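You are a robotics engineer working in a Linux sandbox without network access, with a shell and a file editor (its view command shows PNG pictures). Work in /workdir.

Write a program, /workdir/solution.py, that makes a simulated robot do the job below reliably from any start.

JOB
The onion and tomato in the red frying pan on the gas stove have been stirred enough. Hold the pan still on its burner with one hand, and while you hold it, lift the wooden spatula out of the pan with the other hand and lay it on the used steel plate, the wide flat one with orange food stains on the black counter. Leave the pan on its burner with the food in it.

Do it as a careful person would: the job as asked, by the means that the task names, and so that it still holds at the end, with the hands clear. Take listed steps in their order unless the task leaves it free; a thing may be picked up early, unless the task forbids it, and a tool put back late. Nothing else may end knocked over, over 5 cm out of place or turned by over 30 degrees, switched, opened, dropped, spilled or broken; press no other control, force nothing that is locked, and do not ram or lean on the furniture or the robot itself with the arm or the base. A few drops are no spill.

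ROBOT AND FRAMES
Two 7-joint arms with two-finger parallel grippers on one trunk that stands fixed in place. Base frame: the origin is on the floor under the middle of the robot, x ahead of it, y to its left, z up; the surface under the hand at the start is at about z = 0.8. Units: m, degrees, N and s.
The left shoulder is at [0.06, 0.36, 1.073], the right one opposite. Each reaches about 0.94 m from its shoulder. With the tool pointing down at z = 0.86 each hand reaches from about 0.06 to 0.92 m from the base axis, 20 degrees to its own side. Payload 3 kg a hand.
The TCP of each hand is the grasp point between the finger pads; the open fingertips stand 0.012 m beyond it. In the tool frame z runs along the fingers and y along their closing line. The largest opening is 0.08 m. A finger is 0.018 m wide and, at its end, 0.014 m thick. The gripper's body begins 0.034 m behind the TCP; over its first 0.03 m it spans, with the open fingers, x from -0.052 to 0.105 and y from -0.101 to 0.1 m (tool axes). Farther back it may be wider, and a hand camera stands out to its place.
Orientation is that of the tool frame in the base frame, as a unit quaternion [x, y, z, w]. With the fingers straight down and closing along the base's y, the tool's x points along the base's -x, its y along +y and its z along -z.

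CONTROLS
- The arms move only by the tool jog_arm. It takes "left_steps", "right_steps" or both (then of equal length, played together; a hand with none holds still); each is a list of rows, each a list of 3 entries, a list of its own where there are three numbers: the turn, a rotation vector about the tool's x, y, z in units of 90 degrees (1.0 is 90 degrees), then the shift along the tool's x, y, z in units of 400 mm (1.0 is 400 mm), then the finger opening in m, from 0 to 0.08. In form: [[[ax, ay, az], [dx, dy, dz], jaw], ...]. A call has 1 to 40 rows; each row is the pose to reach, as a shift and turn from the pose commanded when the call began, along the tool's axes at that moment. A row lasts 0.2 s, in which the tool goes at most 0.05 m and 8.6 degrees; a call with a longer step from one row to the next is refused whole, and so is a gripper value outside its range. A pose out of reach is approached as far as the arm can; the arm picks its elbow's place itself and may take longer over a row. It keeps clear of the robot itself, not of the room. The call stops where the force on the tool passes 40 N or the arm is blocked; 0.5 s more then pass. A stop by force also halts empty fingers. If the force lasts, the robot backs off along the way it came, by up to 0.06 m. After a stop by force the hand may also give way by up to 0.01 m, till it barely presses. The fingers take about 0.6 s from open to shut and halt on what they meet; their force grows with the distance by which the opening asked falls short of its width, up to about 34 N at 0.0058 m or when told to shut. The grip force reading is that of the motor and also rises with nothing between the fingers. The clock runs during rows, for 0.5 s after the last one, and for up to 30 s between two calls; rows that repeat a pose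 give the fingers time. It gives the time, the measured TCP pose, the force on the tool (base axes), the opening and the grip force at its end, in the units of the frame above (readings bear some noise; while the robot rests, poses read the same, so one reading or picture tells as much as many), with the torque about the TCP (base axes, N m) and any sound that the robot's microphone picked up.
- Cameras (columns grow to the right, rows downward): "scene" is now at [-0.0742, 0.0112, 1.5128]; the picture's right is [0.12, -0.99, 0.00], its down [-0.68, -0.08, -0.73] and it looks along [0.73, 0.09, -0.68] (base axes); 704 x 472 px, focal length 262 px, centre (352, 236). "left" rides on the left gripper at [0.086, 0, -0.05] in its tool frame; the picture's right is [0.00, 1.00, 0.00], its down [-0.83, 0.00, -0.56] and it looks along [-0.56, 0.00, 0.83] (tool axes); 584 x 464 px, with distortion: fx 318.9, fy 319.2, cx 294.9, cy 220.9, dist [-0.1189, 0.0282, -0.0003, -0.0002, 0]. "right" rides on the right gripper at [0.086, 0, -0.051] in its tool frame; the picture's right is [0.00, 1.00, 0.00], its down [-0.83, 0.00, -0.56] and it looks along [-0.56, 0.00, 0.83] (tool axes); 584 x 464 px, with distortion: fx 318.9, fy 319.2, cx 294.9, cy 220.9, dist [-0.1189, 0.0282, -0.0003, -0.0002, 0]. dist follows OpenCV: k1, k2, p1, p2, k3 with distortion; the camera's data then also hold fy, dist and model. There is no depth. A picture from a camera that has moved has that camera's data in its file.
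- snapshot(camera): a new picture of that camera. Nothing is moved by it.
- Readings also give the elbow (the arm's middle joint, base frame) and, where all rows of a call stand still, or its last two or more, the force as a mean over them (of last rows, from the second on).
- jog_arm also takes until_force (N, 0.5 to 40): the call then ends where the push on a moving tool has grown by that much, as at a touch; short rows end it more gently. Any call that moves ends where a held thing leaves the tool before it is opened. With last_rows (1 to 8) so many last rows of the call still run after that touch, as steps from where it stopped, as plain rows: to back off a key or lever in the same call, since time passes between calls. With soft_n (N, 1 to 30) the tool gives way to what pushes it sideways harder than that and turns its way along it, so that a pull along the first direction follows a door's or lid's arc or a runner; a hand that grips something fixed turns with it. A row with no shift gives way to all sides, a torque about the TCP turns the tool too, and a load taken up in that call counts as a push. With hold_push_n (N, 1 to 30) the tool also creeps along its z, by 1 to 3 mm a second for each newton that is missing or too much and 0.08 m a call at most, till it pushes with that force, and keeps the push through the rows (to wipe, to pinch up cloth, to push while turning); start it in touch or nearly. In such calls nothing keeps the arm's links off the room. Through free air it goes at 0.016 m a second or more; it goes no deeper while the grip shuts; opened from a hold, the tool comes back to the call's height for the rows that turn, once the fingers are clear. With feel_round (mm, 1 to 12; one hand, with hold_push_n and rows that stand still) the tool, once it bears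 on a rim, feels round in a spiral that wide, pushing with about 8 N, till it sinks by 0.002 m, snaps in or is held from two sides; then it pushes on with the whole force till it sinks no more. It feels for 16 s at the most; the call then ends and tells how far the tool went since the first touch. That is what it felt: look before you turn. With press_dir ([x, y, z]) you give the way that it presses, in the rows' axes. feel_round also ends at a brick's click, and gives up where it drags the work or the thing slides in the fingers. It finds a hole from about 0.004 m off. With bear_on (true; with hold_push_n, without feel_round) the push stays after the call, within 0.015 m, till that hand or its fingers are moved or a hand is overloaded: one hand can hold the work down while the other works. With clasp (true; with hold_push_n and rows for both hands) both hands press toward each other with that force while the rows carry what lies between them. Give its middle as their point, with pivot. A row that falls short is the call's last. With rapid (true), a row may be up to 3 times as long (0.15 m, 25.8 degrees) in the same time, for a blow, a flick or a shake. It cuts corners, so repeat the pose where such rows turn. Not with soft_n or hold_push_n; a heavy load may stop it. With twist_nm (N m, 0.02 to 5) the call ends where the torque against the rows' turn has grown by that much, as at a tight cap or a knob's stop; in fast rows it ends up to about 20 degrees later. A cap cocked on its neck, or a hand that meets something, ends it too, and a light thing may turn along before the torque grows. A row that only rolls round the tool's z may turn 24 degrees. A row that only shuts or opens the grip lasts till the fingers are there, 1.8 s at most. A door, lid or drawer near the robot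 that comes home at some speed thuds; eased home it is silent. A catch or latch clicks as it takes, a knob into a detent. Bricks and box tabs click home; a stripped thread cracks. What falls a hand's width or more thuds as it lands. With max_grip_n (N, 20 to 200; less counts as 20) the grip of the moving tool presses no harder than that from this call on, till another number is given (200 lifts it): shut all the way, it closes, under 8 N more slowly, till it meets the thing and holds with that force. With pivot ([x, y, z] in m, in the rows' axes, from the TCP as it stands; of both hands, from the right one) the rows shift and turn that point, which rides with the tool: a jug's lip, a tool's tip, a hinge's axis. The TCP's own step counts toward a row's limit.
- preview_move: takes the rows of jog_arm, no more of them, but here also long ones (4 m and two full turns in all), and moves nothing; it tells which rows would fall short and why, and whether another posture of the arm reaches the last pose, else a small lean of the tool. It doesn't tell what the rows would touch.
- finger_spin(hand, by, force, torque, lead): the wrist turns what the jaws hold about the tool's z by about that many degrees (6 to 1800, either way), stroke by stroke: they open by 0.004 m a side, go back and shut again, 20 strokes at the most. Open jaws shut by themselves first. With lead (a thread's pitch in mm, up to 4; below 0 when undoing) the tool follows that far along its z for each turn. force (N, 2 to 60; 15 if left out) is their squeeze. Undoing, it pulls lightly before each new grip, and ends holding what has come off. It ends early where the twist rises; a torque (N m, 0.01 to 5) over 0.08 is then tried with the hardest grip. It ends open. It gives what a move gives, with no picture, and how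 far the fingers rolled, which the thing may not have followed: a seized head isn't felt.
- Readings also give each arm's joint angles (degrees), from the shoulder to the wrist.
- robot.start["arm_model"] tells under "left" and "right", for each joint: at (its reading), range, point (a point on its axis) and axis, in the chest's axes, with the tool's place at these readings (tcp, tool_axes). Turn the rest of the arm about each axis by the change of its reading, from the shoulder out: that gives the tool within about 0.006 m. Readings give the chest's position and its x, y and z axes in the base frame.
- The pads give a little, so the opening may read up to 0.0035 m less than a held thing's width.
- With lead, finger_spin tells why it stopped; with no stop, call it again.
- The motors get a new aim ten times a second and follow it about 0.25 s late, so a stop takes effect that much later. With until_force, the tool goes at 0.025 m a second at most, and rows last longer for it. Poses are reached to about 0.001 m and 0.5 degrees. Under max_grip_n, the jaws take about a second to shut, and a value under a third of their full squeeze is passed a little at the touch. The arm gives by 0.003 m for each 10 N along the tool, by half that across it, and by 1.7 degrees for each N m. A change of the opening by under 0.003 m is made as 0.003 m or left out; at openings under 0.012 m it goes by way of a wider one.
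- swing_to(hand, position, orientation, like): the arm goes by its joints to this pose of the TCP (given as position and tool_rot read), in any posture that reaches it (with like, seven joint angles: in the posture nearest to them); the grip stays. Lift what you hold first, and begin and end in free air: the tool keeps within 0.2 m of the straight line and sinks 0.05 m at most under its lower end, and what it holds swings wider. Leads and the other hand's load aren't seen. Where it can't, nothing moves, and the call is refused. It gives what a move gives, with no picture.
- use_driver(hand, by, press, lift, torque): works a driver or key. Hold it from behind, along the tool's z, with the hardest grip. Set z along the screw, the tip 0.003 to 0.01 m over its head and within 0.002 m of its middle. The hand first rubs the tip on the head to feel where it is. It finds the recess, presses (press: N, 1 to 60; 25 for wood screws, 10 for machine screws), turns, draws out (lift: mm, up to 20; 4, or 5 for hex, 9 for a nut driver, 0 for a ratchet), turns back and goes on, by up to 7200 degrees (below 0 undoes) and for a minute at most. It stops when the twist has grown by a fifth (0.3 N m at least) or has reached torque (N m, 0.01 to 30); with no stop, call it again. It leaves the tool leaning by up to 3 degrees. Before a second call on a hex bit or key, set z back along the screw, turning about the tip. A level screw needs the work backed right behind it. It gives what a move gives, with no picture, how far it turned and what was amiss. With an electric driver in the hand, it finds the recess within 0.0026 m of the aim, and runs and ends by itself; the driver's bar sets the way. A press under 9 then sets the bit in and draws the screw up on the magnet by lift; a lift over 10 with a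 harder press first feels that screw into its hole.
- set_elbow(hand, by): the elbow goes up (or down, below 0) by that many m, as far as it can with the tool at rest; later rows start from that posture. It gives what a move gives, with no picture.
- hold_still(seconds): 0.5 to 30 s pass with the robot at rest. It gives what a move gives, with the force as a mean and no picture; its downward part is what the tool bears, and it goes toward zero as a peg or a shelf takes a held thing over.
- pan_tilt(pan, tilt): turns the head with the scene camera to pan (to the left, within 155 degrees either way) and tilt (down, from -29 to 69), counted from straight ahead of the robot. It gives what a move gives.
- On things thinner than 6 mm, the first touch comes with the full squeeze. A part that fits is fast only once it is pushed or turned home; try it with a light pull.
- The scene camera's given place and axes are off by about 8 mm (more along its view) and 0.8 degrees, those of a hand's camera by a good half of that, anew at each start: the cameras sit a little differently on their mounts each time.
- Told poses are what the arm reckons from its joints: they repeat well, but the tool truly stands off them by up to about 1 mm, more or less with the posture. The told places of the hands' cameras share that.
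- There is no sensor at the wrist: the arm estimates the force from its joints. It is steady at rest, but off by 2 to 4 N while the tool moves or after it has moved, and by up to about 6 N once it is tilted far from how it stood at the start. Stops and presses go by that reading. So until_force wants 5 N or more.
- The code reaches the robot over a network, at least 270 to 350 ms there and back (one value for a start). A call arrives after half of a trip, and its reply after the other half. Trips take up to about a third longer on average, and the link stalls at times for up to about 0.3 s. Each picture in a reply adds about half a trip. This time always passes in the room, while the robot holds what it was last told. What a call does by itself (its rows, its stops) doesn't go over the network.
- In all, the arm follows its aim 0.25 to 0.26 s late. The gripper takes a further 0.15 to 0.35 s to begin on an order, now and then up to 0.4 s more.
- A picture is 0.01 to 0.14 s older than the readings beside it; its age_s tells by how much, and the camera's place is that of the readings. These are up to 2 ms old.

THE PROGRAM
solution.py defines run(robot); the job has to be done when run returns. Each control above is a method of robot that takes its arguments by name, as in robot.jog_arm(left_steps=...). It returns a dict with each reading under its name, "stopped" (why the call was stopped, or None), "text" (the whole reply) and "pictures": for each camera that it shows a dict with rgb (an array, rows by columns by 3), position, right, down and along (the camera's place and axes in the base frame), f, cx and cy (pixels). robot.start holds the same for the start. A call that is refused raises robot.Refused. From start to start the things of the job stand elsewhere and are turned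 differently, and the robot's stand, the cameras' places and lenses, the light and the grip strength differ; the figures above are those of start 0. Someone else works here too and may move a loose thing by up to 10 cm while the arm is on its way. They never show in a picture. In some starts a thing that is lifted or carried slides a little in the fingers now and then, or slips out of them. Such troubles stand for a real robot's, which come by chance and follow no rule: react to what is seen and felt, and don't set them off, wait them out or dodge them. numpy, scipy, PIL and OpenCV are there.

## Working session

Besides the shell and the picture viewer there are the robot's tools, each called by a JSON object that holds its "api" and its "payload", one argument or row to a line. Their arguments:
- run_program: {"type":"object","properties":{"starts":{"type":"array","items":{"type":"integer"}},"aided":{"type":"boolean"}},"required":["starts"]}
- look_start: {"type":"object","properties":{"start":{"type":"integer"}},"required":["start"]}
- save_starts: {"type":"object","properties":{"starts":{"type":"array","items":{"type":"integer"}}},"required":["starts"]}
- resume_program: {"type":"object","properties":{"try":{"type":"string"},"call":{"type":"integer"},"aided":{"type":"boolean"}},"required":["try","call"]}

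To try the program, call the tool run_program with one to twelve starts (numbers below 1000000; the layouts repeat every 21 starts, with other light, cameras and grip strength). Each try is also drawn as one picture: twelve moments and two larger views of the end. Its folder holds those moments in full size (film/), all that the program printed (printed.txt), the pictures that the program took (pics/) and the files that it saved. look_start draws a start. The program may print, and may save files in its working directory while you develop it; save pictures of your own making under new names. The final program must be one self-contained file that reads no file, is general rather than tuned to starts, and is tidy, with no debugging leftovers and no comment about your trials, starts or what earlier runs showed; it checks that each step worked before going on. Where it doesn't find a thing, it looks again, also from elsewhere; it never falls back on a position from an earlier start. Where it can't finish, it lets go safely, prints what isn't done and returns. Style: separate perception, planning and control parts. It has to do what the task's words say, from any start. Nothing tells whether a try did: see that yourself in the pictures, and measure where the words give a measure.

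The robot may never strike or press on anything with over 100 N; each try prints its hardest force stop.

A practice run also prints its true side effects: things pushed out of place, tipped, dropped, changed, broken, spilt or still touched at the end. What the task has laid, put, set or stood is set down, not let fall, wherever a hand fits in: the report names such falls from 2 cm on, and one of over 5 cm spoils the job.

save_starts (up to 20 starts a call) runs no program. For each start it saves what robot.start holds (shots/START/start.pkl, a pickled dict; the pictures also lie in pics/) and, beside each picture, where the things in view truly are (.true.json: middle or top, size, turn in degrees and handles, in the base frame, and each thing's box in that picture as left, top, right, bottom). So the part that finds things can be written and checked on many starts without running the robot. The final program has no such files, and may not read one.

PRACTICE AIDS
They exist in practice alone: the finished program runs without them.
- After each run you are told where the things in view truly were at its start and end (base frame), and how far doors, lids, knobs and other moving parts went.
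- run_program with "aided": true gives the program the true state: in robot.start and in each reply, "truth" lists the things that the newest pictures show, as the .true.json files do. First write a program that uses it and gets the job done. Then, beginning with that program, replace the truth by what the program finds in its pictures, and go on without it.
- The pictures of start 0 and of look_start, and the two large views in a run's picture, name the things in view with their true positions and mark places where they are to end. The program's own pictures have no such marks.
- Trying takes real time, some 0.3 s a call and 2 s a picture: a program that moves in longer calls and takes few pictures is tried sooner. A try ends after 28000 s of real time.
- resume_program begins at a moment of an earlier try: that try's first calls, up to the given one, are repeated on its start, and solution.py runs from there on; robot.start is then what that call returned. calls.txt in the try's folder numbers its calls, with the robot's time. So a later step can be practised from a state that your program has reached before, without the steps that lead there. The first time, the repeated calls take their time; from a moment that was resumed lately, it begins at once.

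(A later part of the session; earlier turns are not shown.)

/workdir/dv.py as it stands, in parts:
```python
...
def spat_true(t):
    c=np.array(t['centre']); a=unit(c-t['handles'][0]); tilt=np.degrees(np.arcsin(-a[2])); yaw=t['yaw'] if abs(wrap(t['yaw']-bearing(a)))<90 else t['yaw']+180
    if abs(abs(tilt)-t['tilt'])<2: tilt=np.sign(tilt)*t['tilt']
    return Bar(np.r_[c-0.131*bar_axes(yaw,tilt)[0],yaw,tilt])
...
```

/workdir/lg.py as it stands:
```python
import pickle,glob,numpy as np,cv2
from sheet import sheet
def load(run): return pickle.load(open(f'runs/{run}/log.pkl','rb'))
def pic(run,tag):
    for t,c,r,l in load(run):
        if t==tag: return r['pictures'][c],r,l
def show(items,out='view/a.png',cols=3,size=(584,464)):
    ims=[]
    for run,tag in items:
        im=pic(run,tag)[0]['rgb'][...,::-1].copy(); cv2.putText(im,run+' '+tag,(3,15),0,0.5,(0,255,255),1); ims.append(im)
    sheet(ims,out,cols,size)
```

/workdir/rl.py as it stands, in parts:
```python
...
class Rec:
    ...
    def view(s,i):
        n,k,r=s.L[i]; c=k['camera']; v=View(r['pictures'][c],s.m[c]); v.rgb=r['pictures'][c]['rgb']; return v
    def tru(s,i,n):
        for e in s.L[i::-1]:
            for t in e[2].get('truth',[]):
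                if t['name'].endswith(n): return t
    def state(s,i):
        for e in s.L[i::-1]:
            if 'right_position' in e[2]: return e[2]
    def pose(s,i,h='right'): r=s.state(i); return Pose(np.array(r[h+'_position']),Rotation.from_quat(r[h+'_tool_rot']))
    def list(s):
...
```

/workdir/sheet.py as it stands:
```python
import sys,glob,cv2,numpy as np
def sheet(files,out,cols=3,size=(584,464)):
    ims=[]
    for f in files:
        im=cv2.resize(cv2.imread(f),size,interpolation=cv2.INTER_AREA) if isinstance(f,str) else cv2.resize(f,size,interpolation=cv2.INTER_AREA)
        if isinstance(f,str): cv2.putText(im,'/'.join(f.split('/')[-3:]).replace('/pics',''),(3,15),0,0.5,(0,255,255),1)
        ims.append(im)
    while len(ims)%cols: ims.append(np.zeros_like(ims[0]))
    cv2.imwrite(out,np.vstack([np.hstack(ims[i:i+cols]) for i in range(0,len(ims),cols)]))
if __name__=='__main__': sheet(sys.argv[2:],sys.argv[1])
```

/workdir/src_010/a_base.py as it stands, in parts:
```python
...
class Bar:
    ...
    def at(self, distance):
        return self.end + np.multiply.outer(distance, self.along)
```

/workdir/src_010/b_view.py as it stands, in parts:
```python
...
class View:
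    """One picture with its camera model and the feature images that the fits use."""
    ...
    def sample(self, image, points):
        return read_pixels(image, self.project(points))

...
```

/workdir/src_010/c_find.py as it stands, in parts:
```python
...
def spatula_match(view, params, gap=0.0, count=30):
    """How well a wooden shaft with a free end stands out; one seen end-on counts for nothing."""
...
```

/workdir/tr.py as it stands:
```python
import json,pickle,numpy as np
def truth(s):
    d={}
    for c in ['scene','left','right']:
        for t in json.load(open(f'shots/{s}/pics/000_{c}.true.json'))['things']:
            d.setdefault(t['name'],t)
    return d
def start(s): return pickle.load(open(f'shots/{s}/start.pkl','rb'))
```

{"api": "run_program", "payload": {
  "starts": [116,23,123,121],
  "aided": true
}}

```text
start 116: the program ran to its end; ended at 158 s after 87 calls; force stops 0; side effects: spatula was dropped, not set down; wooden spatula was let fall 24 cm into its place; picture: runs/010_start116/film.png
truly, at the start (base frame, m): red frying pan middle [0.799, 0.146, 0.978], turned 155.0 degrees; wooden spatula middle [0.774, 0.089, 0.995], turned 39.0 degrees; used steel plate middle [0.526, -0.18, 0.811], turned 161.0 degrees; right burner knob middle [0.707, -0.244, 0.868], turned to 0.0 degrees (shut 0.0, open 180.0); steel pot lid middle [0.874, -0.257, 1.074], turned -90.0 degrees; black cooking pot middle [0.874, -0.257, 1.002], turned -20.0 degrees; small steel bowl middle [0.771, -0.016, 0.933], turned -90.0 degrees; brass burner cap middle [0.876, -0.24, 0.933], turned -90.0 degrees; pan support middle [0.876, -0.24, 0.932], turned -90.0 degrees; sponge middle [0.61, -0.45, 0.816]; left burner knob middle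 [0.707, 0.1, 0.868], turned to 0.0 degrees (shut 0.0, open 180.0)
truly, at the end (base frame, m): red frying pan middle [0.8, 0.147, 0.978], turned 156.0 degrees; wooden spatula middle [0.534, -0.102, 0.821], turned 68.0 degrees; used steel plate middle [0.526, -0.18, 0.811], turned 161.0 degrees; right burner knob middle [0.707, -0.244, 0.868], turned to 0.0 degrees (shut 0.0, open 180.0); sponge middle [0.61, -0.45, 0.816]; left burner knob middle [0.707, 0.1, 0.868], turned to 0.0 degrees (shut 0.0, open 180.0); small steel bowl middle [0.771, -0.016, 0.933], turned -90.0 degrees; serving spoon middle [0.43, -0.5, 0.811], turned -90.0 degrees; pan support middle [0.876, 0.104, 0.932], turned -90.0 degrees; pan support middle [0.876, -0.24, 0.932], turned -90.0 degrees; black cooking pot middle [0.874, -0.257, 1.002], turned -20.0 degrees; steel pot lid middle [0.874, -0.257, 1.074], turned -90.0 degrees; chilli middle [0.78, 0.45, 0.816], turned -20.0 degrees; green plastic basin middle [0.785, -0.525, 0.856], turned -90.0 degrees
truly, parts that move: right burner knob turns from 0 (shut) to 180 (open) degrees: 0 at the start, 0 to 0 on the way, 0 at the end; left burner knob turns from 0 (shut) to 180 (open) degrees: 0 at the start, 0 to 0 on the way, 0 at the end
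drop at 0.6
Trying again to lay the spatula on the plate: forced drop
Trying again to lay the spatula on the plate: the spatula is no longer where it was
Trying again to lay the spatula on the plate: the spatula is no longer where it was
Trying again to lay the spatula on the plate: the spatula is no longer where it was
Trying again to lay the spatula on the plate: the spatula is no longer where it was
Trying again to lay the spatula on the plate: the spatula is no longer where it was
Not done: lay the spatula on the plate, take the hands away (the spatula is no longer where it was).

start 23: the program ran to its end; ended at 110 s after 65 calls; force stops 0; side effects: none; picture: runs/010_start23/film.png
truly, at the start (base frame, m): red frying pan middle [0.749, 0.096, 0.978], turned 155.0 degrees; wooden spatula middle [0.724, 0.039, 0.995], turned 39.0 degrees; used steel plate middle [0.39, -0.233, 0.811], turned 15.0 degrees; right burner knob middle [0.657, -0.294, 0.868], turned to 0.0 degrees (shut 0.0, open 180.0); steel pot lid middle [0.824, -0.307, 1.074], turned -90.0 degrees; small steel bowl middle [0.721, -0.066, 0.933], turned -90.0 degrees; black cooking pot middle [0.824, -0.307, 1.002], turned -20.0 degrees; brass burner cap middle [0.826, -0.29, 0.933], turned -90.0 degrees; pan support middle [0.826, -0.29, 0.932], turned -90.0 degrees; left burner knob middle [0.657, 0.05, 0.868], turned to 0.0 degrees (shut 0.0, open 180.0)
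truly, at the end (base frame, m): red frying pan middle [0.748, 0.095, 0.978], turned 155.0 degrees; wooden spatula middle [0.37, -0.266, 0.819], turned 60.0 degrees; used steel plate middle [0.39, -0.233, 0.811], turned 15.0 degrees; left burner knob middle [0.657, 0.05, 0.868], turned to 0.0 degrees (shut 0.0, open 180.0); small steel bowl middle [0.721, -0.066, 0.933], turned -90.0 degrees; pan support middle [0.826, 0.054, 0.932], turned -90.0 degrees; right burner knob middle [0.657, -0.294, 0.868], turned to 0.0 degrees (shut 0.0, open 180.0); steel pot lid middle [0.824, -0.307, 1.074], turned -90.0 degrees; black cooking pot middle [0.824, -0.307, 1.002], turned -20.0 degrees; chilli middle [0.73, 0.4, 0.816], turned -20.0 degrees
truly, parts that move: right burner knob turns from 0 (shut) to 180 (open) degrees: 0 at the start, 0 to 0 on the way, 0 at the end; left burner knob turns from 0 (shut) to 180 (open) degrees: 0 at the start, 0 to 0 on the way, 0 at the end
drop at 0.45
Trying again to lay the spatula on the plate: forced drop
The spatula lies on the plate and the pan stands on its burner.

start 123: the program ran to its end; ended at 112 s after 64 calls; force stops 0; side effects: spatula was dropped, not set down; wooden spatula was let fall 10 cm into its place; picture: runs/010_start123/film.png
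truly, at the start (base frame, m): red frying pan middle [0.799, 0.096, 0.978], turned 155.0 degrees; wooden spatula middle [0.774, 0.039, 0.995], turned 39.0 degrees; used steel plate middle [0.543, -0.016, 0.811], turned -41.0 degrees; steel pot lid middle [0.874, -0.307, 1.074], turned -90.0 degrees; black cooking pot middle [0.874, -0.307, 1.002], turned -20.0 degrees; right burner knob middle [0.707, -0.294, 0.868], turned to 0.0 degrees (shut 0.0, open 180.0); left burner knob middle [0.707, 0.05, 0.868], turned to 0.0 degrees (shut 0.0, open 180.0); pan support middle [0.876, -0.29, 0.932], turned -90.0 degrees; small steel bowl middle [0.771, -0.066, 0.933], turned -90.0 degrees; pan support middle [0.876, 0.054, 0.932], turned -90.0 degrees; chilli middle [0.78, 0.4, 0.816], turned -20.0 degrees; chilli middle [0.795, 0.435, 0.816], turned -14.0 degrees; yellow chopping board middle [0.85, 0.374, 0.804], turned -102.0 degrees
truly, at the end (base frame, m): red frying pan middle [0.799, 0.095, 0.978], turned 155.0 degrees; wooden spatula middle [0.525, -0.05, 0.819], turned 60.0 degrees; used steel plate middle [0.543, -0.016, 0.811], turned -41.0 degrees; left burner knob middle [0.707, 0.05, 0.868], turned to 0.0 degrees (shut 0.0, open 180.0); small steel bowl middle [0.771, -0.066, 0.933], turned -90.0 degrees; pan support middle [0.876, 0.054, 0.932], turned -90.0 degrees; right burner knob middle [0.707, -0.294, 0.868], turned to 0.0 degrees (shut 0.0, open 180.0); steel pot lid middle [0.874, -0.307, 1.074], turned -90.0 degrees; black cooking pot middle [0.874, -0.307, 1.002], turned -20.0 degrees; chilli middle [0.78, 0.4, 0.816], turned -20.0 degrees
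truly, parts that move: right burner knob turns from 0 (shut) to 180 (open) degrees: 0 at the start, 0 to 0 on the way, 0 at the end; left burner knob turns from 0 (shut) to 180 (open) degrees: 0 at the start, 0 to 0 on the way, 0 at the end; right vessel cupboard door turns from 0 (shut) to 108 (open) degrees: 0 at the start, 0 to 0 on the way, 0 at the end
drop at 1.0
Trying again to lay the spatula on the plate: forced drop
The spatula lies on the plate and the pan stands on its burner.

start 121: the program ran to its end; ended at 112 s after 65 calls; force stops 0; side effects: none; picture: runs/010_start121/film.png
truly, at the start (base frame, m): red frying pan middle [0.749, 0.046, 0.978], turned 155.0 degrees; wooden spatula middle [0.724, -0.011, 0.995], turned 39.0 degrees; used steel plate middle [0.36, 0.049, 0.811], turned 180.0 degrees; steel pot lid middle [0.824, -0.357, 1.074], turned -90.0 degrees; black cooking pot middle [0.824, -0.357, 1.002], turned -20.0 degrees; right burner knob middle [0.657, -0.344, 0.868], turned to 0.0 degrees (shut 0.0, open 180.0); small steel bowl middle [0.721, -0.116, 0.933], turned -90.0 degrees; pan support middle [0.826, -0.34, 0.932], turned -90.0 degrees; chilli middle [0.73, 0.35, 0.816], turned -20.0 degrees; chilli middle [0.745, 0.385, 0.816], turned -14.0 degrees; lid middle [0.93, 0.58, 1.067], turned -80.0 degrees; yellow chopping board middle [0.8, 0.324, 0.804], turned -102.0 degrees
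truly, at the end (base frame, m): red frying pan middle [0.749, 0.046, 0.978], turned 155.0 degrees; wooden spatula middle [0.341, 0.015, 0.819], turned 60.0 degrees; used steel plate middle [0.36, 0.049, 0.811], turned 180.0 degrees; left burner knob middle [0.657, 0.0, 0.868], turned to 0.0 degrees (shut 0.0, open 180.0); small steel bowl middle [0.721, -0.116, 0.933], turned -90.0 degrees; pan support middle [0.826, 0.004, 0.932], turned -90.0 degrees; right burner knob middle [0.657, -0.344, 0.868], turned to 0.0 degrees (shut 0.0, open 180.0); steel pot lid middle [0.824, -0.357, 1.074], turned -90.0 degrees; black cooking pot middle [0.824, -0.357, 1.002], turned -20.0 degrees; chilli middle [0.73, 0.35, 0.816], turned -20.0 degrees
truly, parts that move: right burner knob turns from 0 (shut) to 180 (open) degrees: 0 at the start, 0 to 0 on the way, 0 at the end; left burner knob turns from 0 (shut) to 180 (open) degrees: 0 at the start, 0 to 0 on the way, 0 at the end; right vessel cupboard door turns from 0 (shut) to 108 (open) degrees: 0 at the start, 0 to 0 on the way, 0 at the end
drop at 0.62
Trying again to lay the spatula on the plate: forced drop
  [56] t=98.4 stopped in row 16 (right hand): the force on the tool changed by as much as was asked; the commanded pose now lies on the row's line, as far along as the tool got
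The spatula lies on the plate and the pan stands on its burner.
```

```bash
cd /workdir && cat rl.py && python -c "
from rl import *
r=Rec('010_start116'); r.list()"
```

```text
from dv import *
np.set_printoptions(suppress=True,linewidth=220,precision=3)
class Rec:
    def __init__(s,name):
        s.name=name; s.L=pickle.load(open(f'runs/{name}/log.pkl','rb')); st=s.L[0][2]; s.m={h:cal(st,h) for h in('left','right')}; s.m['scene']=np.zeros(4)
        s.snaps=[i for i,e in enumerate(s.L) if e[0]=='snapshot']
    def view(s,i):
        n,k,r=s.L[i]; c=k['camera']; v=View(r['pictures'][c],s.m[c]); v.rgb=r['pictures'][c]['rgb']; return v
    def tru(s,i,n):
        for e in s.L[i::-1]:
            for t in e[2].get('truth',[]):
                if t['name'].endswith(n): return t
    def state(s,i):
        for e in s.L[i::-1]:
            if 'right_position' in e[2]: return e[2]
    def pose(s,i,h='right'): r=s.state(i); return Pose(np.array(r[h+'_position']),Rotation.from_quat(r[h+'_tool_rot']))
    def list(s):
        for i,(n,k,r) in enumerate(s.L):
            if n=='jog_arm':
                h='left' if 'left_steps' in k else 'right'
                print(i,r['t'],h,len(k[h+'_steps']),r[h+'_position'],round(hand_yaw(s.pose(i,h))),r[h+'_opening'],r[h+'_grip_force'],r[h+'_wrist_force'],k.get('until_force',''),(r['stopped'] or '')[:60])
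            elif n=='snapshot':
                t=[t for t in r.get('truth',[]) if t['name'].endswith('spatula')]
                x=''
                if t:
                    tb=spat_true(t[0]); p=s.pose(i); d=p.place-tb.end; a=p.turn.inv().apply(tb.along)
                    x=(tb.params,np.array([d@tb.along,d@tb.across,d@tb.normal,np.degrees(np.arctan2(a[2],-a[0]))]))
                print(i,'   snap',k['camera'],x)
            elif n!='start': print(i,'  ',n,r['text'][:100])
    def show(s,idx=None,out='view/a.png',cols=4,size=(440,350)):
        ims=[]
        for i in idx or s.snaps:
            im=s.view(i).rgb[...,::-1].copy(); cv2.putText(im,f'{s.name} {i}',(3,18),0,0.6,(0,255,255),2); ims.append(im)
        sheet(ims,out,cols,size)
1 4.0 right 9 [0.4946, -0.1499, 1.1701] 65 0.0801 0.1 [0.3, -1.8, 1.3]  
2 6.5 left 4 [0.7046, 0.1915, 1.2273] 0 0.0801 0.1 [0.3, -1.4, -0.3]  
3    snap left (array([ 0.678,  0.011,  1.038, 39.   , 19.   ]), array([-0.273, -0.01 ,  0.046, 20.695]))
4 9.8 left 4 [0.692, 0.2714, 1.1357] -25 0.0801 0.1 [0.6, 0.4, -0.5]  
5    snap left (array([ 0.678,  0.011,  1.038, 39.   , 19.   ]), array([-0.273, -0.01 ,  0.046, 20.695]))
6 13.6 left 3 [0.6451, 0.2191, 1.0834] -24 0.0801 0.2 [0.9, 0.1, -0.4]  
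7    snap left (array([ 0.678,  0.011,  1.038, 39.   , 19.   ]), array([-0.274, -0.01 ,  0.046, 20.695]))
8 17.1 left 8 [0.6421, 0.2201, 1.0248] -24 0.0801 0.1 [0.5, 0.9, 0.0]  
9 20.6 left 13 [0.641, 0.2198, 1.0006] -24 0.0801 0.0 [0.5, 0.5, -0.7] 7.0 
10 22.6 left 3 [0.6408, 0.2196, 1.0007] -24 0.0297 38.0 [0.0, 1.1, -0.5]  
11 26.4 right 7 [0.7293, -0.0511, 1.1735] 39 0.0801 0.1 [-1.1, -0.4, -0.5]  
12    snap right (array([ 0.679,  0.011,  1.037, 39.   , 19.   ]), array([-0.044, -0.08 ,  0.129, 19.146]))
13    preview_move every row is in reach
14 29.0 right 3 [0.6978, 0.0244, 1.091] 40 0.0801 0.1 [0.7, -1.0, 1.0]  
15    snap right (array([ 0.679,  0.011,  1.037, 39.   , 19.   ]), array([ 0.004, -0.002,  0.059, 18.857]))
16 31.4 right 3 [0.6978, 0.0257, 1.0563] 40 0.0441 0.1 [-0.4, -1.0, 1.2]  
17 35.2 right 15 [0.6984, 0.0271, 1.0269] 40 0.0441 0.0 [-0.3, -0.4, 1.9] 7.0 
18 37.4 right 3 [0.6987, 0.0262, 1.027] 40 0.0196 38.3 [0.5, 0.6, 1.4]  
19 41.7 right 17 [0.7188, 0.0207, 1.0924] 39 0.0192 38.2 [-1.4, 0.3, 0.2]  
20    preview_move every row is in reach
21 45.3 right 11 [0.4941, -0.176, 1.0727] 60 0.0192 37.9 [-0.3, 0.7, 0.3]  
22 47.4 right 3 [0.4942, -0.176, 1.0727] 60 0.0403 0.0 [-0.1, 0.7, 0.8]  
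23 49.2 right 3 [0.4942, -0.176, 1.0727] 60 0.0 26.7 [-0.1, 0.8, 0.7]  
24 51.3 right 3 [0.4942, -0.176, 1.0727] 60 0.0441 0.1 [-0.1, 0.6, 0.9]  
25 52.8 right 3 [0.4941, -0.176, 1.1231] 60 0.0441 0.0 [0.2, -0.4, -1.1]  
26 54.5 right 4 [0.4601, -0.3077, 1.1706] 65 0.0441 0.2 [0.0, 0.9, 0.2]  
27    snap right (array([ 0.485, -0.223,  0.807, 68.   , -6.272]), array([ -0.048,  -0.009,   0.371, -16.495]))
28 57.6 right 8 [0.4008, -0.0374, 1.1687] 10 0.0441 0.0 [0.2, -1.5, -0.9]  
29    snap right (array([ 0.485, -0.223,  0.807, 68.   , -6.272]), array([  0.179,   0.148,   0.345, -12.019]))
30 60.8 right 8 [0.5203, -0.1387, 1.1698] 66 0.0441 0.2 [-1.1, -0.7, 0.2]  
31    snap right (array([ 0.485, -0.223,  0.807, 68.   , -6.272]), array([ 0.13 , -0.001,  0.351, -6.051]))
32 64.4 right 6 [0.6299, 0.0014, 1.1711] 25 0.0441 0.1 [0.3, -0.2, -1.0]  
33    snap right (array([ 0.485, -0.223,  0.807, 68.   , -6.272]), array([ 0.3  , -0.05 ,  0.334, -8.752]))
34 67.3 right 3 [0.7107, -0.0471, 1.1688] 45 0.0441 0.1 [-0.1, -0.6, 0.7]  
35    snap right (array([ 0.485, -0.223,  0.807, 68.   , -6.272]), array([ 0.285, -0.143,  0.333, -7.076]))
36 69.0 right 1 [0.7101, -0.0488, 1.1701] 45 0.0441 0.1 [0.4, -0.6, 0.8]  
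37    snap right (array([ 0.485, -0.223,  0.807, 68.   , -6.272]), array([ 0.284, -0.143,  0.334, -6.547]))
38 71.8 right 3 [0.63, 0.002, 1.1694] 25 0.0441 0.0 [0.4, -1.0, 1.1]  
39    snap right (array([ 0.485, -0.223,  0.807, 68.   , -6.272]), array([ 0.301, -0.05 ,  0.332, -8.916]))
40 75.0 right 6 [0.5186, -0.1381, 1.1698] 65 0.0441 0.0 [0.6, 1.0, 0.7]  
41    snap right (array([ 0.485, -0.223,  0.807, 68.   , -6.272]), array([ 0.13 ,  0.001,  0.351, -5.892]))
42 78.5 right 7 [0.5614, -0.2537, 0.9405] 68 0.0801 0.0 [1.3, -0.4, 0.5]  
43    snap right (array([ 0.485, -0.223,  0.807, 68.   , -6.272]), array([ 0.014, -0.082,  0.133, -6.207]))
44    preview_move every row is in reach
45 81.4 right 3 [0.4966, -0.1957, 0.8771] 68 0.0801 0.0 [-0.4, -0.8, 0.5]  
46    snap right (array([ 0.485, -0.223,  0.807, 68.   , -6.272]), array([ 0.037, -0.   ,  0.067, -6.4  ]))
47 86.6 right 9 [0.3995, -0.0376, 1.1691] 10 0.0801 0.1 [-0.5, -0.9, -0.3]  
48    snap right (array([ 0.485, -0.223,  0.807, 68.   , -6.272]), array([  0.178,   0.149,   0.345, -11.808]))
49 90.5 right 9 [0.5643, -0.2478, 0.9434] 72 0.0801 0.0 [-0.8, 1.0, 0.4]  
50    snap right (array([ 0.485, -0.223,  0.807, 68.   , -6.272]), array([ 0.021, -0.083,  0.135, -6.302]))
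51    preview_move every row is in reach
52 93.2 right 3 [0.4984, -0.1953, 0.8771] 67 0.0801 0.0 [0.1, -1.1, 0.4]  
53    snap right (array([ 0.485, -0.223,  0.807, 68.   , -6.272]), array([ 0.038, -0.002,  0.067, -6.278]))
54 98.5 right 8 [0.4604, -0.3082, 1.1706] 65 0.0801 0.0 [-1.4, 0.3, 0.1]  
55    snap right (array([ 0.485, -0.223,  0.807, 68.   , -6.272]), array([ -0.048,  -0.009,   0.371, -16.208]))
56 102.8 right 7 [0.563, -0.2466, 0.937] 68 0.0801 0.1 [-0.3, -0.3, 1.6]  
57    snap right (array([ 0.485, -0.223,  0.807, 68.   , -6.272]), array([ 0.021, -0.081,  0.129, -6.526]))
58    preview_move every row is in reach
59 105.6 right 3 [0.4974, -0.1949, 0.8779] 68 0.0801 0.0 [0.6, -0.9, 1.1]  
60    snap right (array([ 0.485, -0.223,  0.807, 68.   , -6.272]), array([ 0.038, -0.001,  0.067, -6.113]))
61 112.8 right 18 [0.7088, -0.0474, 1.1701] 45 0.0801 0.2 [-0.6, -1.8, -0.1]  
62    snap right (array([ 0.485, -0.223,  0.807, 68.   , -6.272]), array([ 0.285, -0.142,  0.334, -6.531]))
63 115.4 right 3 [0.6297, 0.0018, 1.1699] 25 0.0801 0.0 [2.1, -0.7, 0.0]  
64    snap right (array([ 0.485, -0.223,  0.807, 68.   , -6.272]), array([ 0.3  , -0.05 ,  0.332, -9.023]))
65 119.4 right 6 [0.5214, -0.1376, 1.1705] 65 0.0801 0.1 [0.9, 0.0, -0.1]  
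66    snap right (array([ 0.485, -0.223,  0.807, 68.   , -6.272]), array([ 0.132, -0.002,  0.352, -5.985]))
67 122.8 right 7 [0.5596, -0.2534, 0.9381] 68 0.0801 0.0 [-0.6, -1.2, 1.6]  
68    snap right (array([ 0.485, -0.223,  0.807, 68.   , -6.272]), array([ 0.014, -0.08 ,  0.131, -6.621]))
69    preview_move every row is in reach
70 126.2 right 3 [0.4968, -0.1959, 0.878] 68 0.0801 0.0 [0.6, -1.1, 0.9]  
71    snap right (array([ 0.485, -0.223,  0.807, 68.   , -6.272]), array([ 0.037, -0.001,  0.068, -6.207]))
72 131.6 right 9 [0.3986, -0.0394, 1.1703] 10 0.0801 0.2 [0.8, -1.2, -0.5]  
73    snap right (array([ 0.485, -0.223,  0.807, 68.   , -6.272]), array([  0.176,   0.149,   0.346, -11.398]))
74 136.1 right 9 [0.5656, -0.2435, 0.9437] 74 0.0801 0.0 [-0.6, -0.8, 0.0]  
75    snap right (array([ 0.485, -0.223,  0.807, 68.   , -6.272]), array([ 0.026, -0.082,  0.135, -6.642]))
76    preview_move every row is in reach
77 139.0 right 3 [0.4964, -0.196, 0.8773] 68 0.0801 0.0 [0.9, -2.0, 1.0]  
78    snap right (array([ 0.485, -0.223,  0.807, 68.   , -6.272]), array([ 0.037, -0.   ,  0.067, -5.923]))
79 144.5 right 8 [0.4615, -0.3074, 1.1696] 65 0.0801 0.0 [-1.1, -2.0, -0.4]  
80    snap right (array([ 0.485, -0.223,  0.807, 68.   , -6.272]), array([ -0.047,  -0.01 ,   0.37 , -16.5  ]))
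81 147.9 right 7 [0.5621, -0.2461, 0.9374] 68 0.0801 0.1 [0.3, 0.3, 2.3]  
82    snap right (array([ 0.485, -0.223,  0.807, 68.   , -6.272]), array([ 0.021, -0.08 ,  0.129, -6.492]))
83    preview_move every row is in reach
84 150.6 right 3 [0.4975, -0.194, 0.8779] 68 0.0801 0.0 [0.2, -1.3, 1.6]  
85    snap right (array([ 0.485, -0.223,  0.807, 68.   , -6.272]), array([ 0.039, -0.001,  0.067, -6.21 ]))
86 154.9 left 3 [0.6409, 0.2195, 1.0009] -24 0.0801 0.0 [0.5, -1.0, -1.1]  
87 157.4 left 7 [0.6093, 0.2336, 1.1508] -24 0.0801 0.0 [0.3, 0.3, -1.1]  
```

View /workdir/runs/010_start116/film.png

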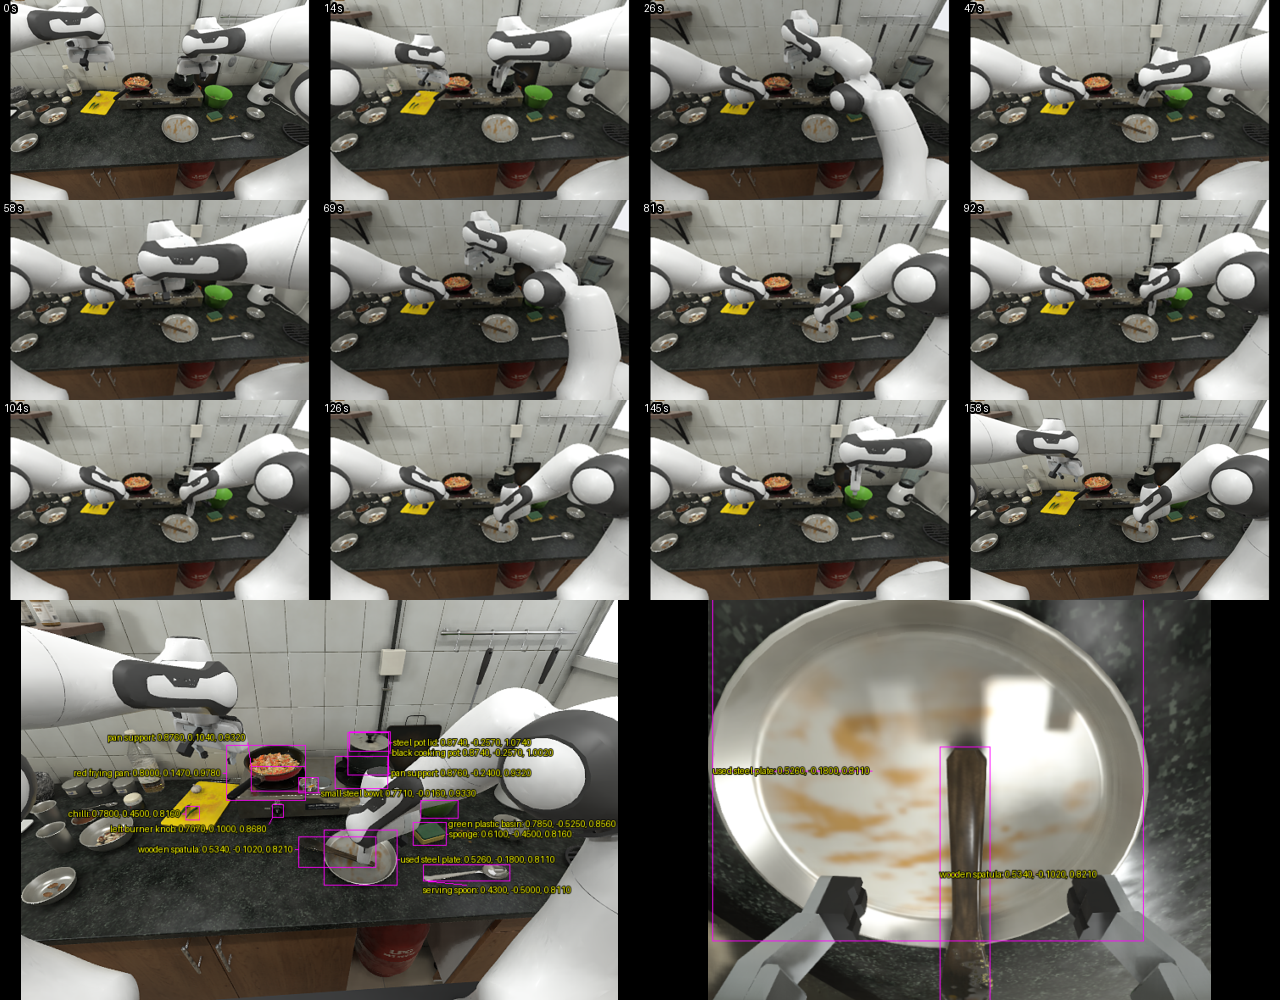

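```bash
cd /workdir && cat dv.py && cat > t28.py <<'E'
from rl import *
r=Rec('010_start116')
ims=[]
for i in (15,41,43,46):
    v=r.view(i); tb=spat_true(r.tru(i,'spatula'))
    pts=tb.at(np.linspace(0.01,0.18,12))[None]
    print(i,'p30',np.percentile(v.rgb.mean(axis=2),[5,10,20,30,50,70]),'match',spatula_match(v,np.r_[tb.params[:5],0][None]))
    print(v.sample(v.layers,pts)[0].T)
    print(v.sample(v.rgb.astype(np.float32),pts)[0].T)
    ims+= [v.rgb[...,::-1].copy(), cv2.cvtColor((v.wood*255).astype(np.uint8),cv2.COLOR_GRAY2BGR)]
sheet(ims,'view/a.png',4,(440,350))
E
python t28.py
```

```text
import glob as _g
for _f in sorted(_g.glob('src/*.py')): exec(compile(open(_f).read(),_f,'exec'))
from tr import truth as truth0, start as start0
from lg import load,show
from sheet import sheet
import pickle,time,functools
if 'Pose' not in globals(): Pose=namedtuple('Pose','place turn')
def cal(st,h): return calibrate_hand_camera(st['pictures'][h],Pose(np.array(st[h+'_position']),Rotation.from_quat(st[h+'_tool_rot'])),st[h+'_opening'])
class Run:
    def __init__(s,name):
        s.name=name; s.L=load(name); st=s.L[0][2]; s.m={h:cal(st,h) for h in('left','right')}; s.m['scene']=np.zeros(4)
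    def e(s,tag): return [e for e in s.L if e[0]==tag][0]
    def view(s,tag,cam=None):
        t,c,r,l=s.e(tag); c=cam or c; v=View(r['pictures'][c],s.m[c]); v.rgb=r['pictures'][c]['rgb']; return v
    def tru(s,tag,n):
        for e in s.L[[x[0] for x in s.L].index(tag)::-1]:
            for t in e[2].get('truth',[]):
                if t['name'].endswith(n): return t
def spat_true(t):
    c=np.array(t['centre']); a=unit(c-t['handles'][0]); tilt=np.degrees(np.arcsin(-a[2])); yaw=t['yaw'] if abs(wrap(t['yaw']-bearing(a)))<90 else t['yaw']+180
    if abs(abs(tilt)-t['tilt'])<2: tilt=np.sign(tilt)*t['tilt']
    return Bar(np.r_[c-0.131*bar_axes(yaw,tilt)[0],yaw,tilt])
def pan_true(t): return np.array(t['centre'])-0.087*heading(t['yaw'])
15 p30 [ 17.     28.333  40.     48.667  69.333 104.333] match [0.443]
[[4.399 4.532 4.477 4.554 4.574 4.629 4.55  4.689 4.683 4.61  4.58  4.529]
 [0.148 0.136 0.103 0.144 0.125 0.131 0.103 0.118 0.145 0.179 0.17  0.23 ]
 [0.107 0.129 0.104 0.112 0.107 0.153 0.094 0.129 0.13  0.14  0.167 0.235]
 [1.    1.    0.761 1.    1.    1.    0.754 0.973 1.    1.    1.    0.773]]
[[68.977 80.474 73.51  79.406 82.77  88.82  79.266 94.456 93.538 88.719 86.522 87.386]
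 [58.764 70.659 66.803 68.219 72.805 77.211 71.953 83.8   80.851 72.412 72.005 67.649]
 [47.938 56.724 54.551 55.316 59.535 59.383 60.328 66.849 63.782 56.893 54.969 47.868]]
41 p30 [ 19.     26.667  42.     53.     77.333 121.   ] match [0.61]
[[4.464 4.545 4.627 4.492 4.374 4.412 4.366 4.577 4.568 4.469 4.424 4.26 ]
 [0.156 0.165 0.148 0.17  0.163 0.156 0.155 0.167 0.172 0.132 0.136 0.143]
 [0.168 0.185 0.191 0.175 0.18  0.186 0.173 0.19  0.187 0.181 0.174 0.129]
 [1.    1.    1.    1.    1.    1.    1.    1.    1.    1.    1.    1.   ]]
[[ 80.756  92.516 100.148  83.451  73.855  77.562  74.773  92.234  95.5    81.684  77.562  64.822]
 [ 68.781  78.469  86.266  69.272  63.5    66.43   62.014  76.539  78.613  71.346  67.513  54.527]
 [ 52.254  60.055  64.727  52.522  47.719  49.855  47.357  57.133  59.438  53.5    51.781  43.67 ]]
43 p30 [ 22.667  31.     40.667  47.667  72.667 147.   ] match [0.498]
[[4.671 4.692 4.83  4.755 4.698 4.751 4.612 4.889 4.72  4.646 4.625 4.49 ]
 [0.167 0.179 0.175 0.175 0.174 0.156 0.136 0.147 0.156 0.151 0.136 0.145]
 [0.132 0.174 0.185 0.16  0.153 0.157 0.135 0.181 0.145 0.147 0.149 0.109]
 [1.    1.    1.    1.    1.    1.    1.    0.869 1.    1.    1.    1.   ]]
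[[ 93.744  97.414 112.18  100.719  94.44   99.448  82.371 117.562  96.398  87.554  84.594  72.227]
 [ 80.238  82.398  94.473  84.281  79.693  85.907  72.965 103.375  83.32   75.974  74.855  62.99 ]
 [ 65.619  63.742  71.922  65.438  62.537  66.74   58.785  78.68   66.211  59.978  58.643  51.893]]
46 p30 [ 34.333  42.     57.667  80.    121.333 150.   ] match [0.033]
[[ 3.837  4.094  4.343  4.577  4.263  4.107  4.004  4.086  4.138  4.136  4.043  3.928]
 [ 0.129  0.121  0.084  0.015  0.054  0.072  0.08   0.117  0.109  0.125  0.105  0.112]
 [ 0.147  0.157  0.021 -0.025  0.001  0.056  0.071  0.117  0.137  0.128  0.126  0.119]
 [ 0.008  0.688  0.048  0.     0.     0.119  0.14   0.641  0.685  0.818  0.433  0.198]]
[[ 58.035  80.711  96.566 117.656  85.812  74.308  66.369  75.281  79.977  83.881  72.703  62.113]
 [ 49.754  69.953  87.719 116.312  79.924  67.799  60.744  64.805  71.414  72.125  64.469  54.801]
 [ 37.678  53.766  80.223 111.438  74.438  58.981  50.838  52.039  55.445  57.818  50.688  41.988]]
```

View /workdir/view/a.png

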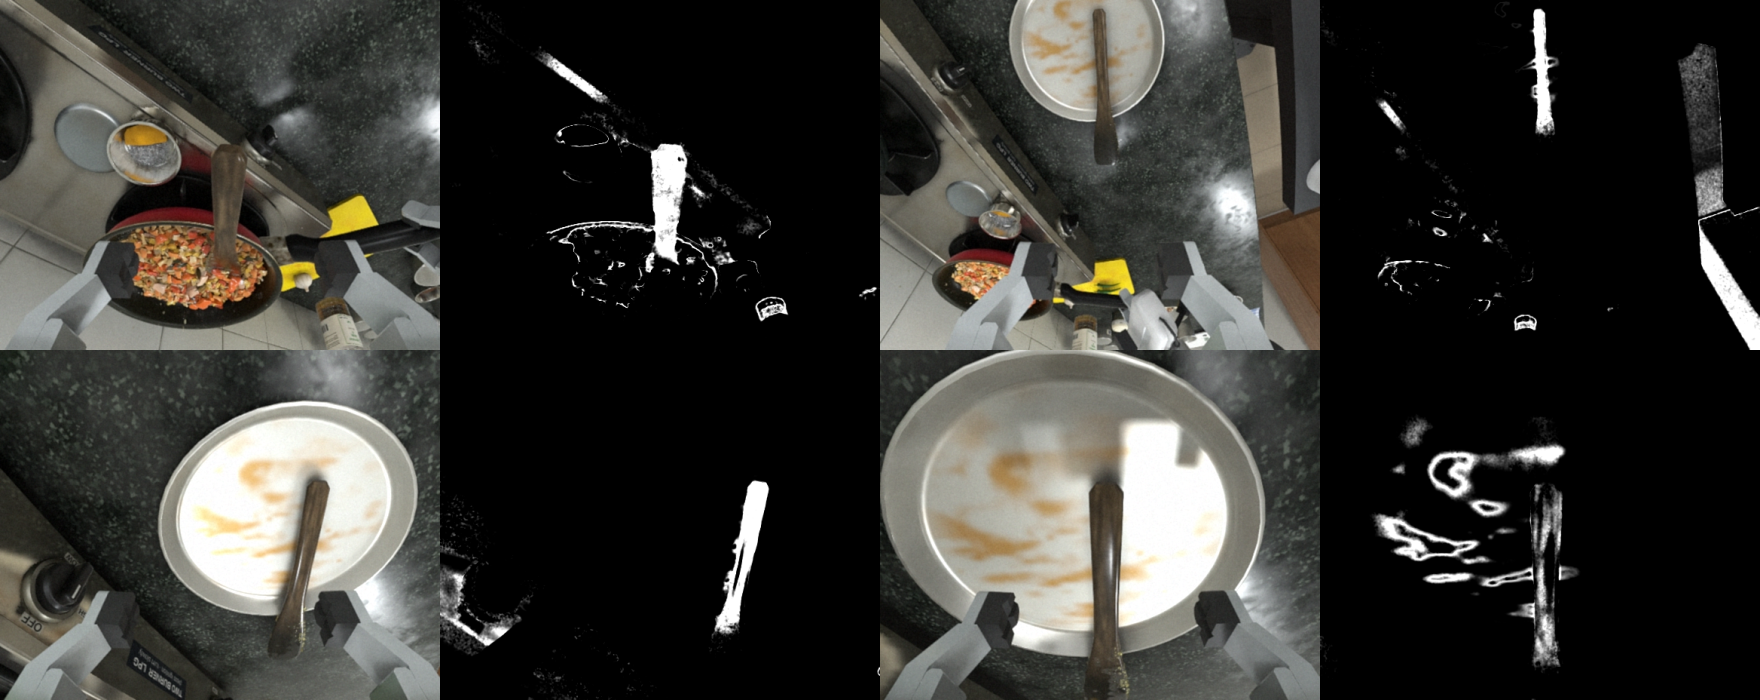

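```bash
cd /workdir && cat > t29.py <<'E'
from rl import *
import sys
for name in ('010_start116','009_start23','008_start121','008_start110'):
    r=Rec(name)
    print(name)
    for i in [0]+r.snaps:
        n,k,o=r.L[i]
        if i and k['camera']!='right': continue
        rgb=o['pictures']['right']['rgb']
        colour = cv2.GaussianBlur(rgb.astype(np.float32), (0, 0), 0.8)
        p=np.percentile(colour.mean(axis=2), 30)
        log=np.log(colour*60/p+10)
        st=r.state(i); pose=r.pose(i); v=View(o['pictures']['right'],r.m['right'])
        op=st['right_opening']
        pts=pose.place+pose.turn.apply([[0.0085,s*(op/2+0.014),-0.012] for s in(-1,1)]+[[0.0085,s*(op/2+0.004),0.003] for s in(-1,1)])
        print(i,round(p),np.round([np.median(log[...,0]-log[...,1]),np.median(log[...,2]-log[...,1])],3), v.sample(colour,pts[None])[0].mean(axis=1).round(), pose.place)
E
python t29.py
```

```text
010_start116
0 48 [-0.024 -0.07 ] [175. 153.  51.  40.] [ 0.564 -0.237  1.16 ]
12 56 [-0.01  -0.062] [187. 189.  57.  53.] [ 0.729 -0.051  1.173]
15 49 [-0.008 -0.073] [147. 156.  47.  43.] [0.698 0.024 1.091]
27 46 [-0.024 -0.063] [180. 203.  59.  59.] [ 0.46  -0.308  1.171]
29 49 [-0.028 -0.067] [150. 143.  45.  39.] [ 0.401 -0.037  1.169]
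31 57 [-0.006 -0.063] [189. 187.  53.  54.] [ 0.52  -0.139  1.17 ]
33 45 [-0.014 -0.064] [161. 147.  47.  39.] [0.63  0.001 1.171]
35 54 [-0.012 -0.06 ] [169. 188.  52.  51.] [ 0.711 -0.047  1.169]
37 61 [-0.011 -0.059] [200. 206.  58.  61.] [ 0.71  -0.049  1.17 ]
39 49 [-0.014 -0.063] [174. 160.  52.  46.] [0.63  0.002 1.169]
41 53 [-0.006 -0.063] [178. 177.  50.  50.] [ 0.519 -0.138  1.17 ]
43 48 [-0.02  -0.064] [156. 167.  48.  50.] [ 0.561 -0.254  0.941]
46 80 [-0.    -0.061] [136. 130.  43.  37.] [ 0.497 -0.196  0.877]
48 51 [-0.028 -0.068] [164. 154.  47.  42.] [ 0.4   -0.038  1.169]
50 44 [-0.021 -0.066] [144. 157.  44.  45.] [ 0.564 -0.248  0.943]
53 73 [-0.003 -0.062] [118. 115.  36.  33.] [ 0.498 -0.195  0.877]
55 49 [-0.026 -0.059] [182. 225.  64.  64.] [ 0.46  -0.308  1.171]
57 46 [-0.018 -0.064] [157. 164.  48.  48.] [ 0.563 -0.247  0.937]
60 86 [-0.   -0.06] [141. 140.  45.  40.] [ 0.497 -0.195  0.878]
62 57 [-0.01  -0.061] [170. 192.  58.  56.] [ 0.709 -0.047  1.17 ]
64 49 [-0.013 -0.064] [176. 165.  53.  46.] [0.63  0.002 1.17 ]
66 55 [-0.008 -0.063] [174. 196.  56.  55.] [ 0.521 -0.138  1.171]
68 45 [-0.021 -0.064] [150. 159.  44.  48.] [ 0.56  -0.253  0.938]
71 76 [-0.001 -0.061] [130. 129.  42.  39.] [ 0.497 -0.196  0.878]
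73 50 [-0.028 -0.068] [158. 156.  45.  43.] [ 0.399 -0.039  1.17 ]
75 44 [-0.02  -0.066] [146. 159.  44.  45.] [ 0.566 -0.243  0.944]
78 77 [-0.    -0.061] [130. 127.  40.  35.] [ 0.496 -0.196  0.877]
80 46 [-0.027 -0.061] [176. 211.  58.  61.] [ 0.462 -0.307  1.17 ]
82 44 [-0.018 -0.065] [149. 155.  45.  44.] [ 0.562 -0.246  0.937]
85 71 [-0.002 -0.062] [121. 115.  39.  35.] [ 0.497 -0.194  0.878]
009_start23
0 47 [-0.019 -0.091] [160. 132.  46.  35.] [ 0.485 -0.238  1.181]
12 50 [ 0.    -0.088] [169. 165.  48.  48.] [ 0.675 -0.101  1.173]
15 50 [ 0.004 -0.096] [149. 148.  42.  40.] [ 0.645 -0.023  1.09 ]
23 57 [-0.002 -0.083] [178. 187.  51.  57.] [ 0.658 -0.101  1.17 ]
25 53 [ 0.001 -0.086] [168. 169.  50.  48.] [ 0.677 -0.101  1.175]
28 52 [ 0.004 -0.096] [159. 151.  45.  43.] [ 0.647 -0.019  1.081]
41 47 [-0.014 -0.093] [147. 120.  41.  35.] [ 0.348 -0.091  1.171]
43 49 [-0.014 -0.083] [203. 209.  55.  62.] [ 0.409 -0.36   1.169]
45 46 [-0.002 -0.088] [160. 156.  44.  46.] [ 0.469 -0.19   1.17 ]
47 60 [-0.002 -0.081] [185. 194.  55.  57.] [ 0.658 -0.102  1.171]
49 51 [-0.002 -0.084] [158. 167.  46.  48.] [ 0.659 -0.101  1.169]
51 49 [-0.002 -0.087] [169. 169.  47.  50.] [ 0.467 -0.19   1.171]
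53 49 [-0.01 -0.07] [146. 123.  37.  31.] [ 0.438 -0.12   0.99 ]
56 60 [ 0.002 -0.078] [151. 118.  41.  33.] [ 0.451 -0.208  0.881]
59 52 [ 0.    -0.088] [138. 121.  37.  33.] [ 0.353 -0.285  0.872]
67 42 [-0.014 -0.088] [150. 160.  41.  47.] [ 0.327 -0.349  0.934]
69 40 [-0.016 -0.089] [147. 163.  40.  47.] [ 0.319 -0.354  0.868]
74 46 [-0.011 -0.085] [162. 160.  48.  48.] [ 0.329 -0.338  0.996]
008_start121
0 43 [-0.004 -0.099] [159. 107.  44.  31.] [ 0.616 -0.301  1.203]
12 45 [ 0.012 -0.1  ] [147. 151.  41.  44.] [ 0.676 -0.151  1.173]
15 43 [ 0.013 -0.111] [138. 137.  37.  40.] [ 0.645 -0.08   1.095]
22 42 [ 0.012 -0.11 ] [102. 104.  25.  14.] [ 0.288 -0.07   0.934]
24 34 [ 0.01  -0.117] [ 95. 108.  22.  15.] [ 0.288 -0.075  0.858]
29 47 [ 0.001 -0.103] [138. 120.  39.  34.] [ 0.298 -0.057  0.987]
31 43 [ 0.013 -0.086] [115. 100.  33.  32.] [0.128 0.119 1.059]
34 50 [ 0.009 -0.096] [124. 101.  35.  32.] [0.197 0.166 0.982]
37 47 [ 0.006 -0.11 ] [116. 100.  34.  31.] [0.235 0.232 0.873]
39 53 [ 0.011 -0.096] [167. 168.  47.  50.] [ 0.658 -0.153  1.17 ]
41 44 [ 0.012 -0.1  ] [143. 142.  38.  41.] [ 0.659 -0.149  1.169]
43 47 [ 0.012 -0.099] [153. 151.  43.  45.] [ 0.659 -0.15   1.171]
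45 38 [-0.021 -0.082] [142. 114.  40.  27.] [ 0.449 -0.259  0.939]
47 47 [ 0.012 -0.099] [151. 157.  42.  45.] [ 0.659 -0.15   1.169]
49 48 [ 0.011 -0.098] [155. 151.  43.  45.] [ 0.659 -0.15   1.171]
008_start110
0 55 [ 0.005 -0.084] [181. 136.  53.  39.] [ 0.58  -0.247  1.209]
12 61 [ 0.018 -0.084] [195. 197.  58.  59.] [ 0.673 -0.15   1.175]
15 55 [ 0.029 -0.097] [166. 165.  47.  51.] [ 0.647 -0.073  1.086]
22 46 [ 0.008 -0.098] [137. 121.  35.  73.] [ 0.372 -0.005  0.936]
24 43 [ 0.002 -0.091] [135. 128.  33.  79.] [ 0.372 -0.005  0.859]
29 46 [ 0.004 -0.097] [143. 123.  39.  35.] [0.381 0.012 0.988]
```

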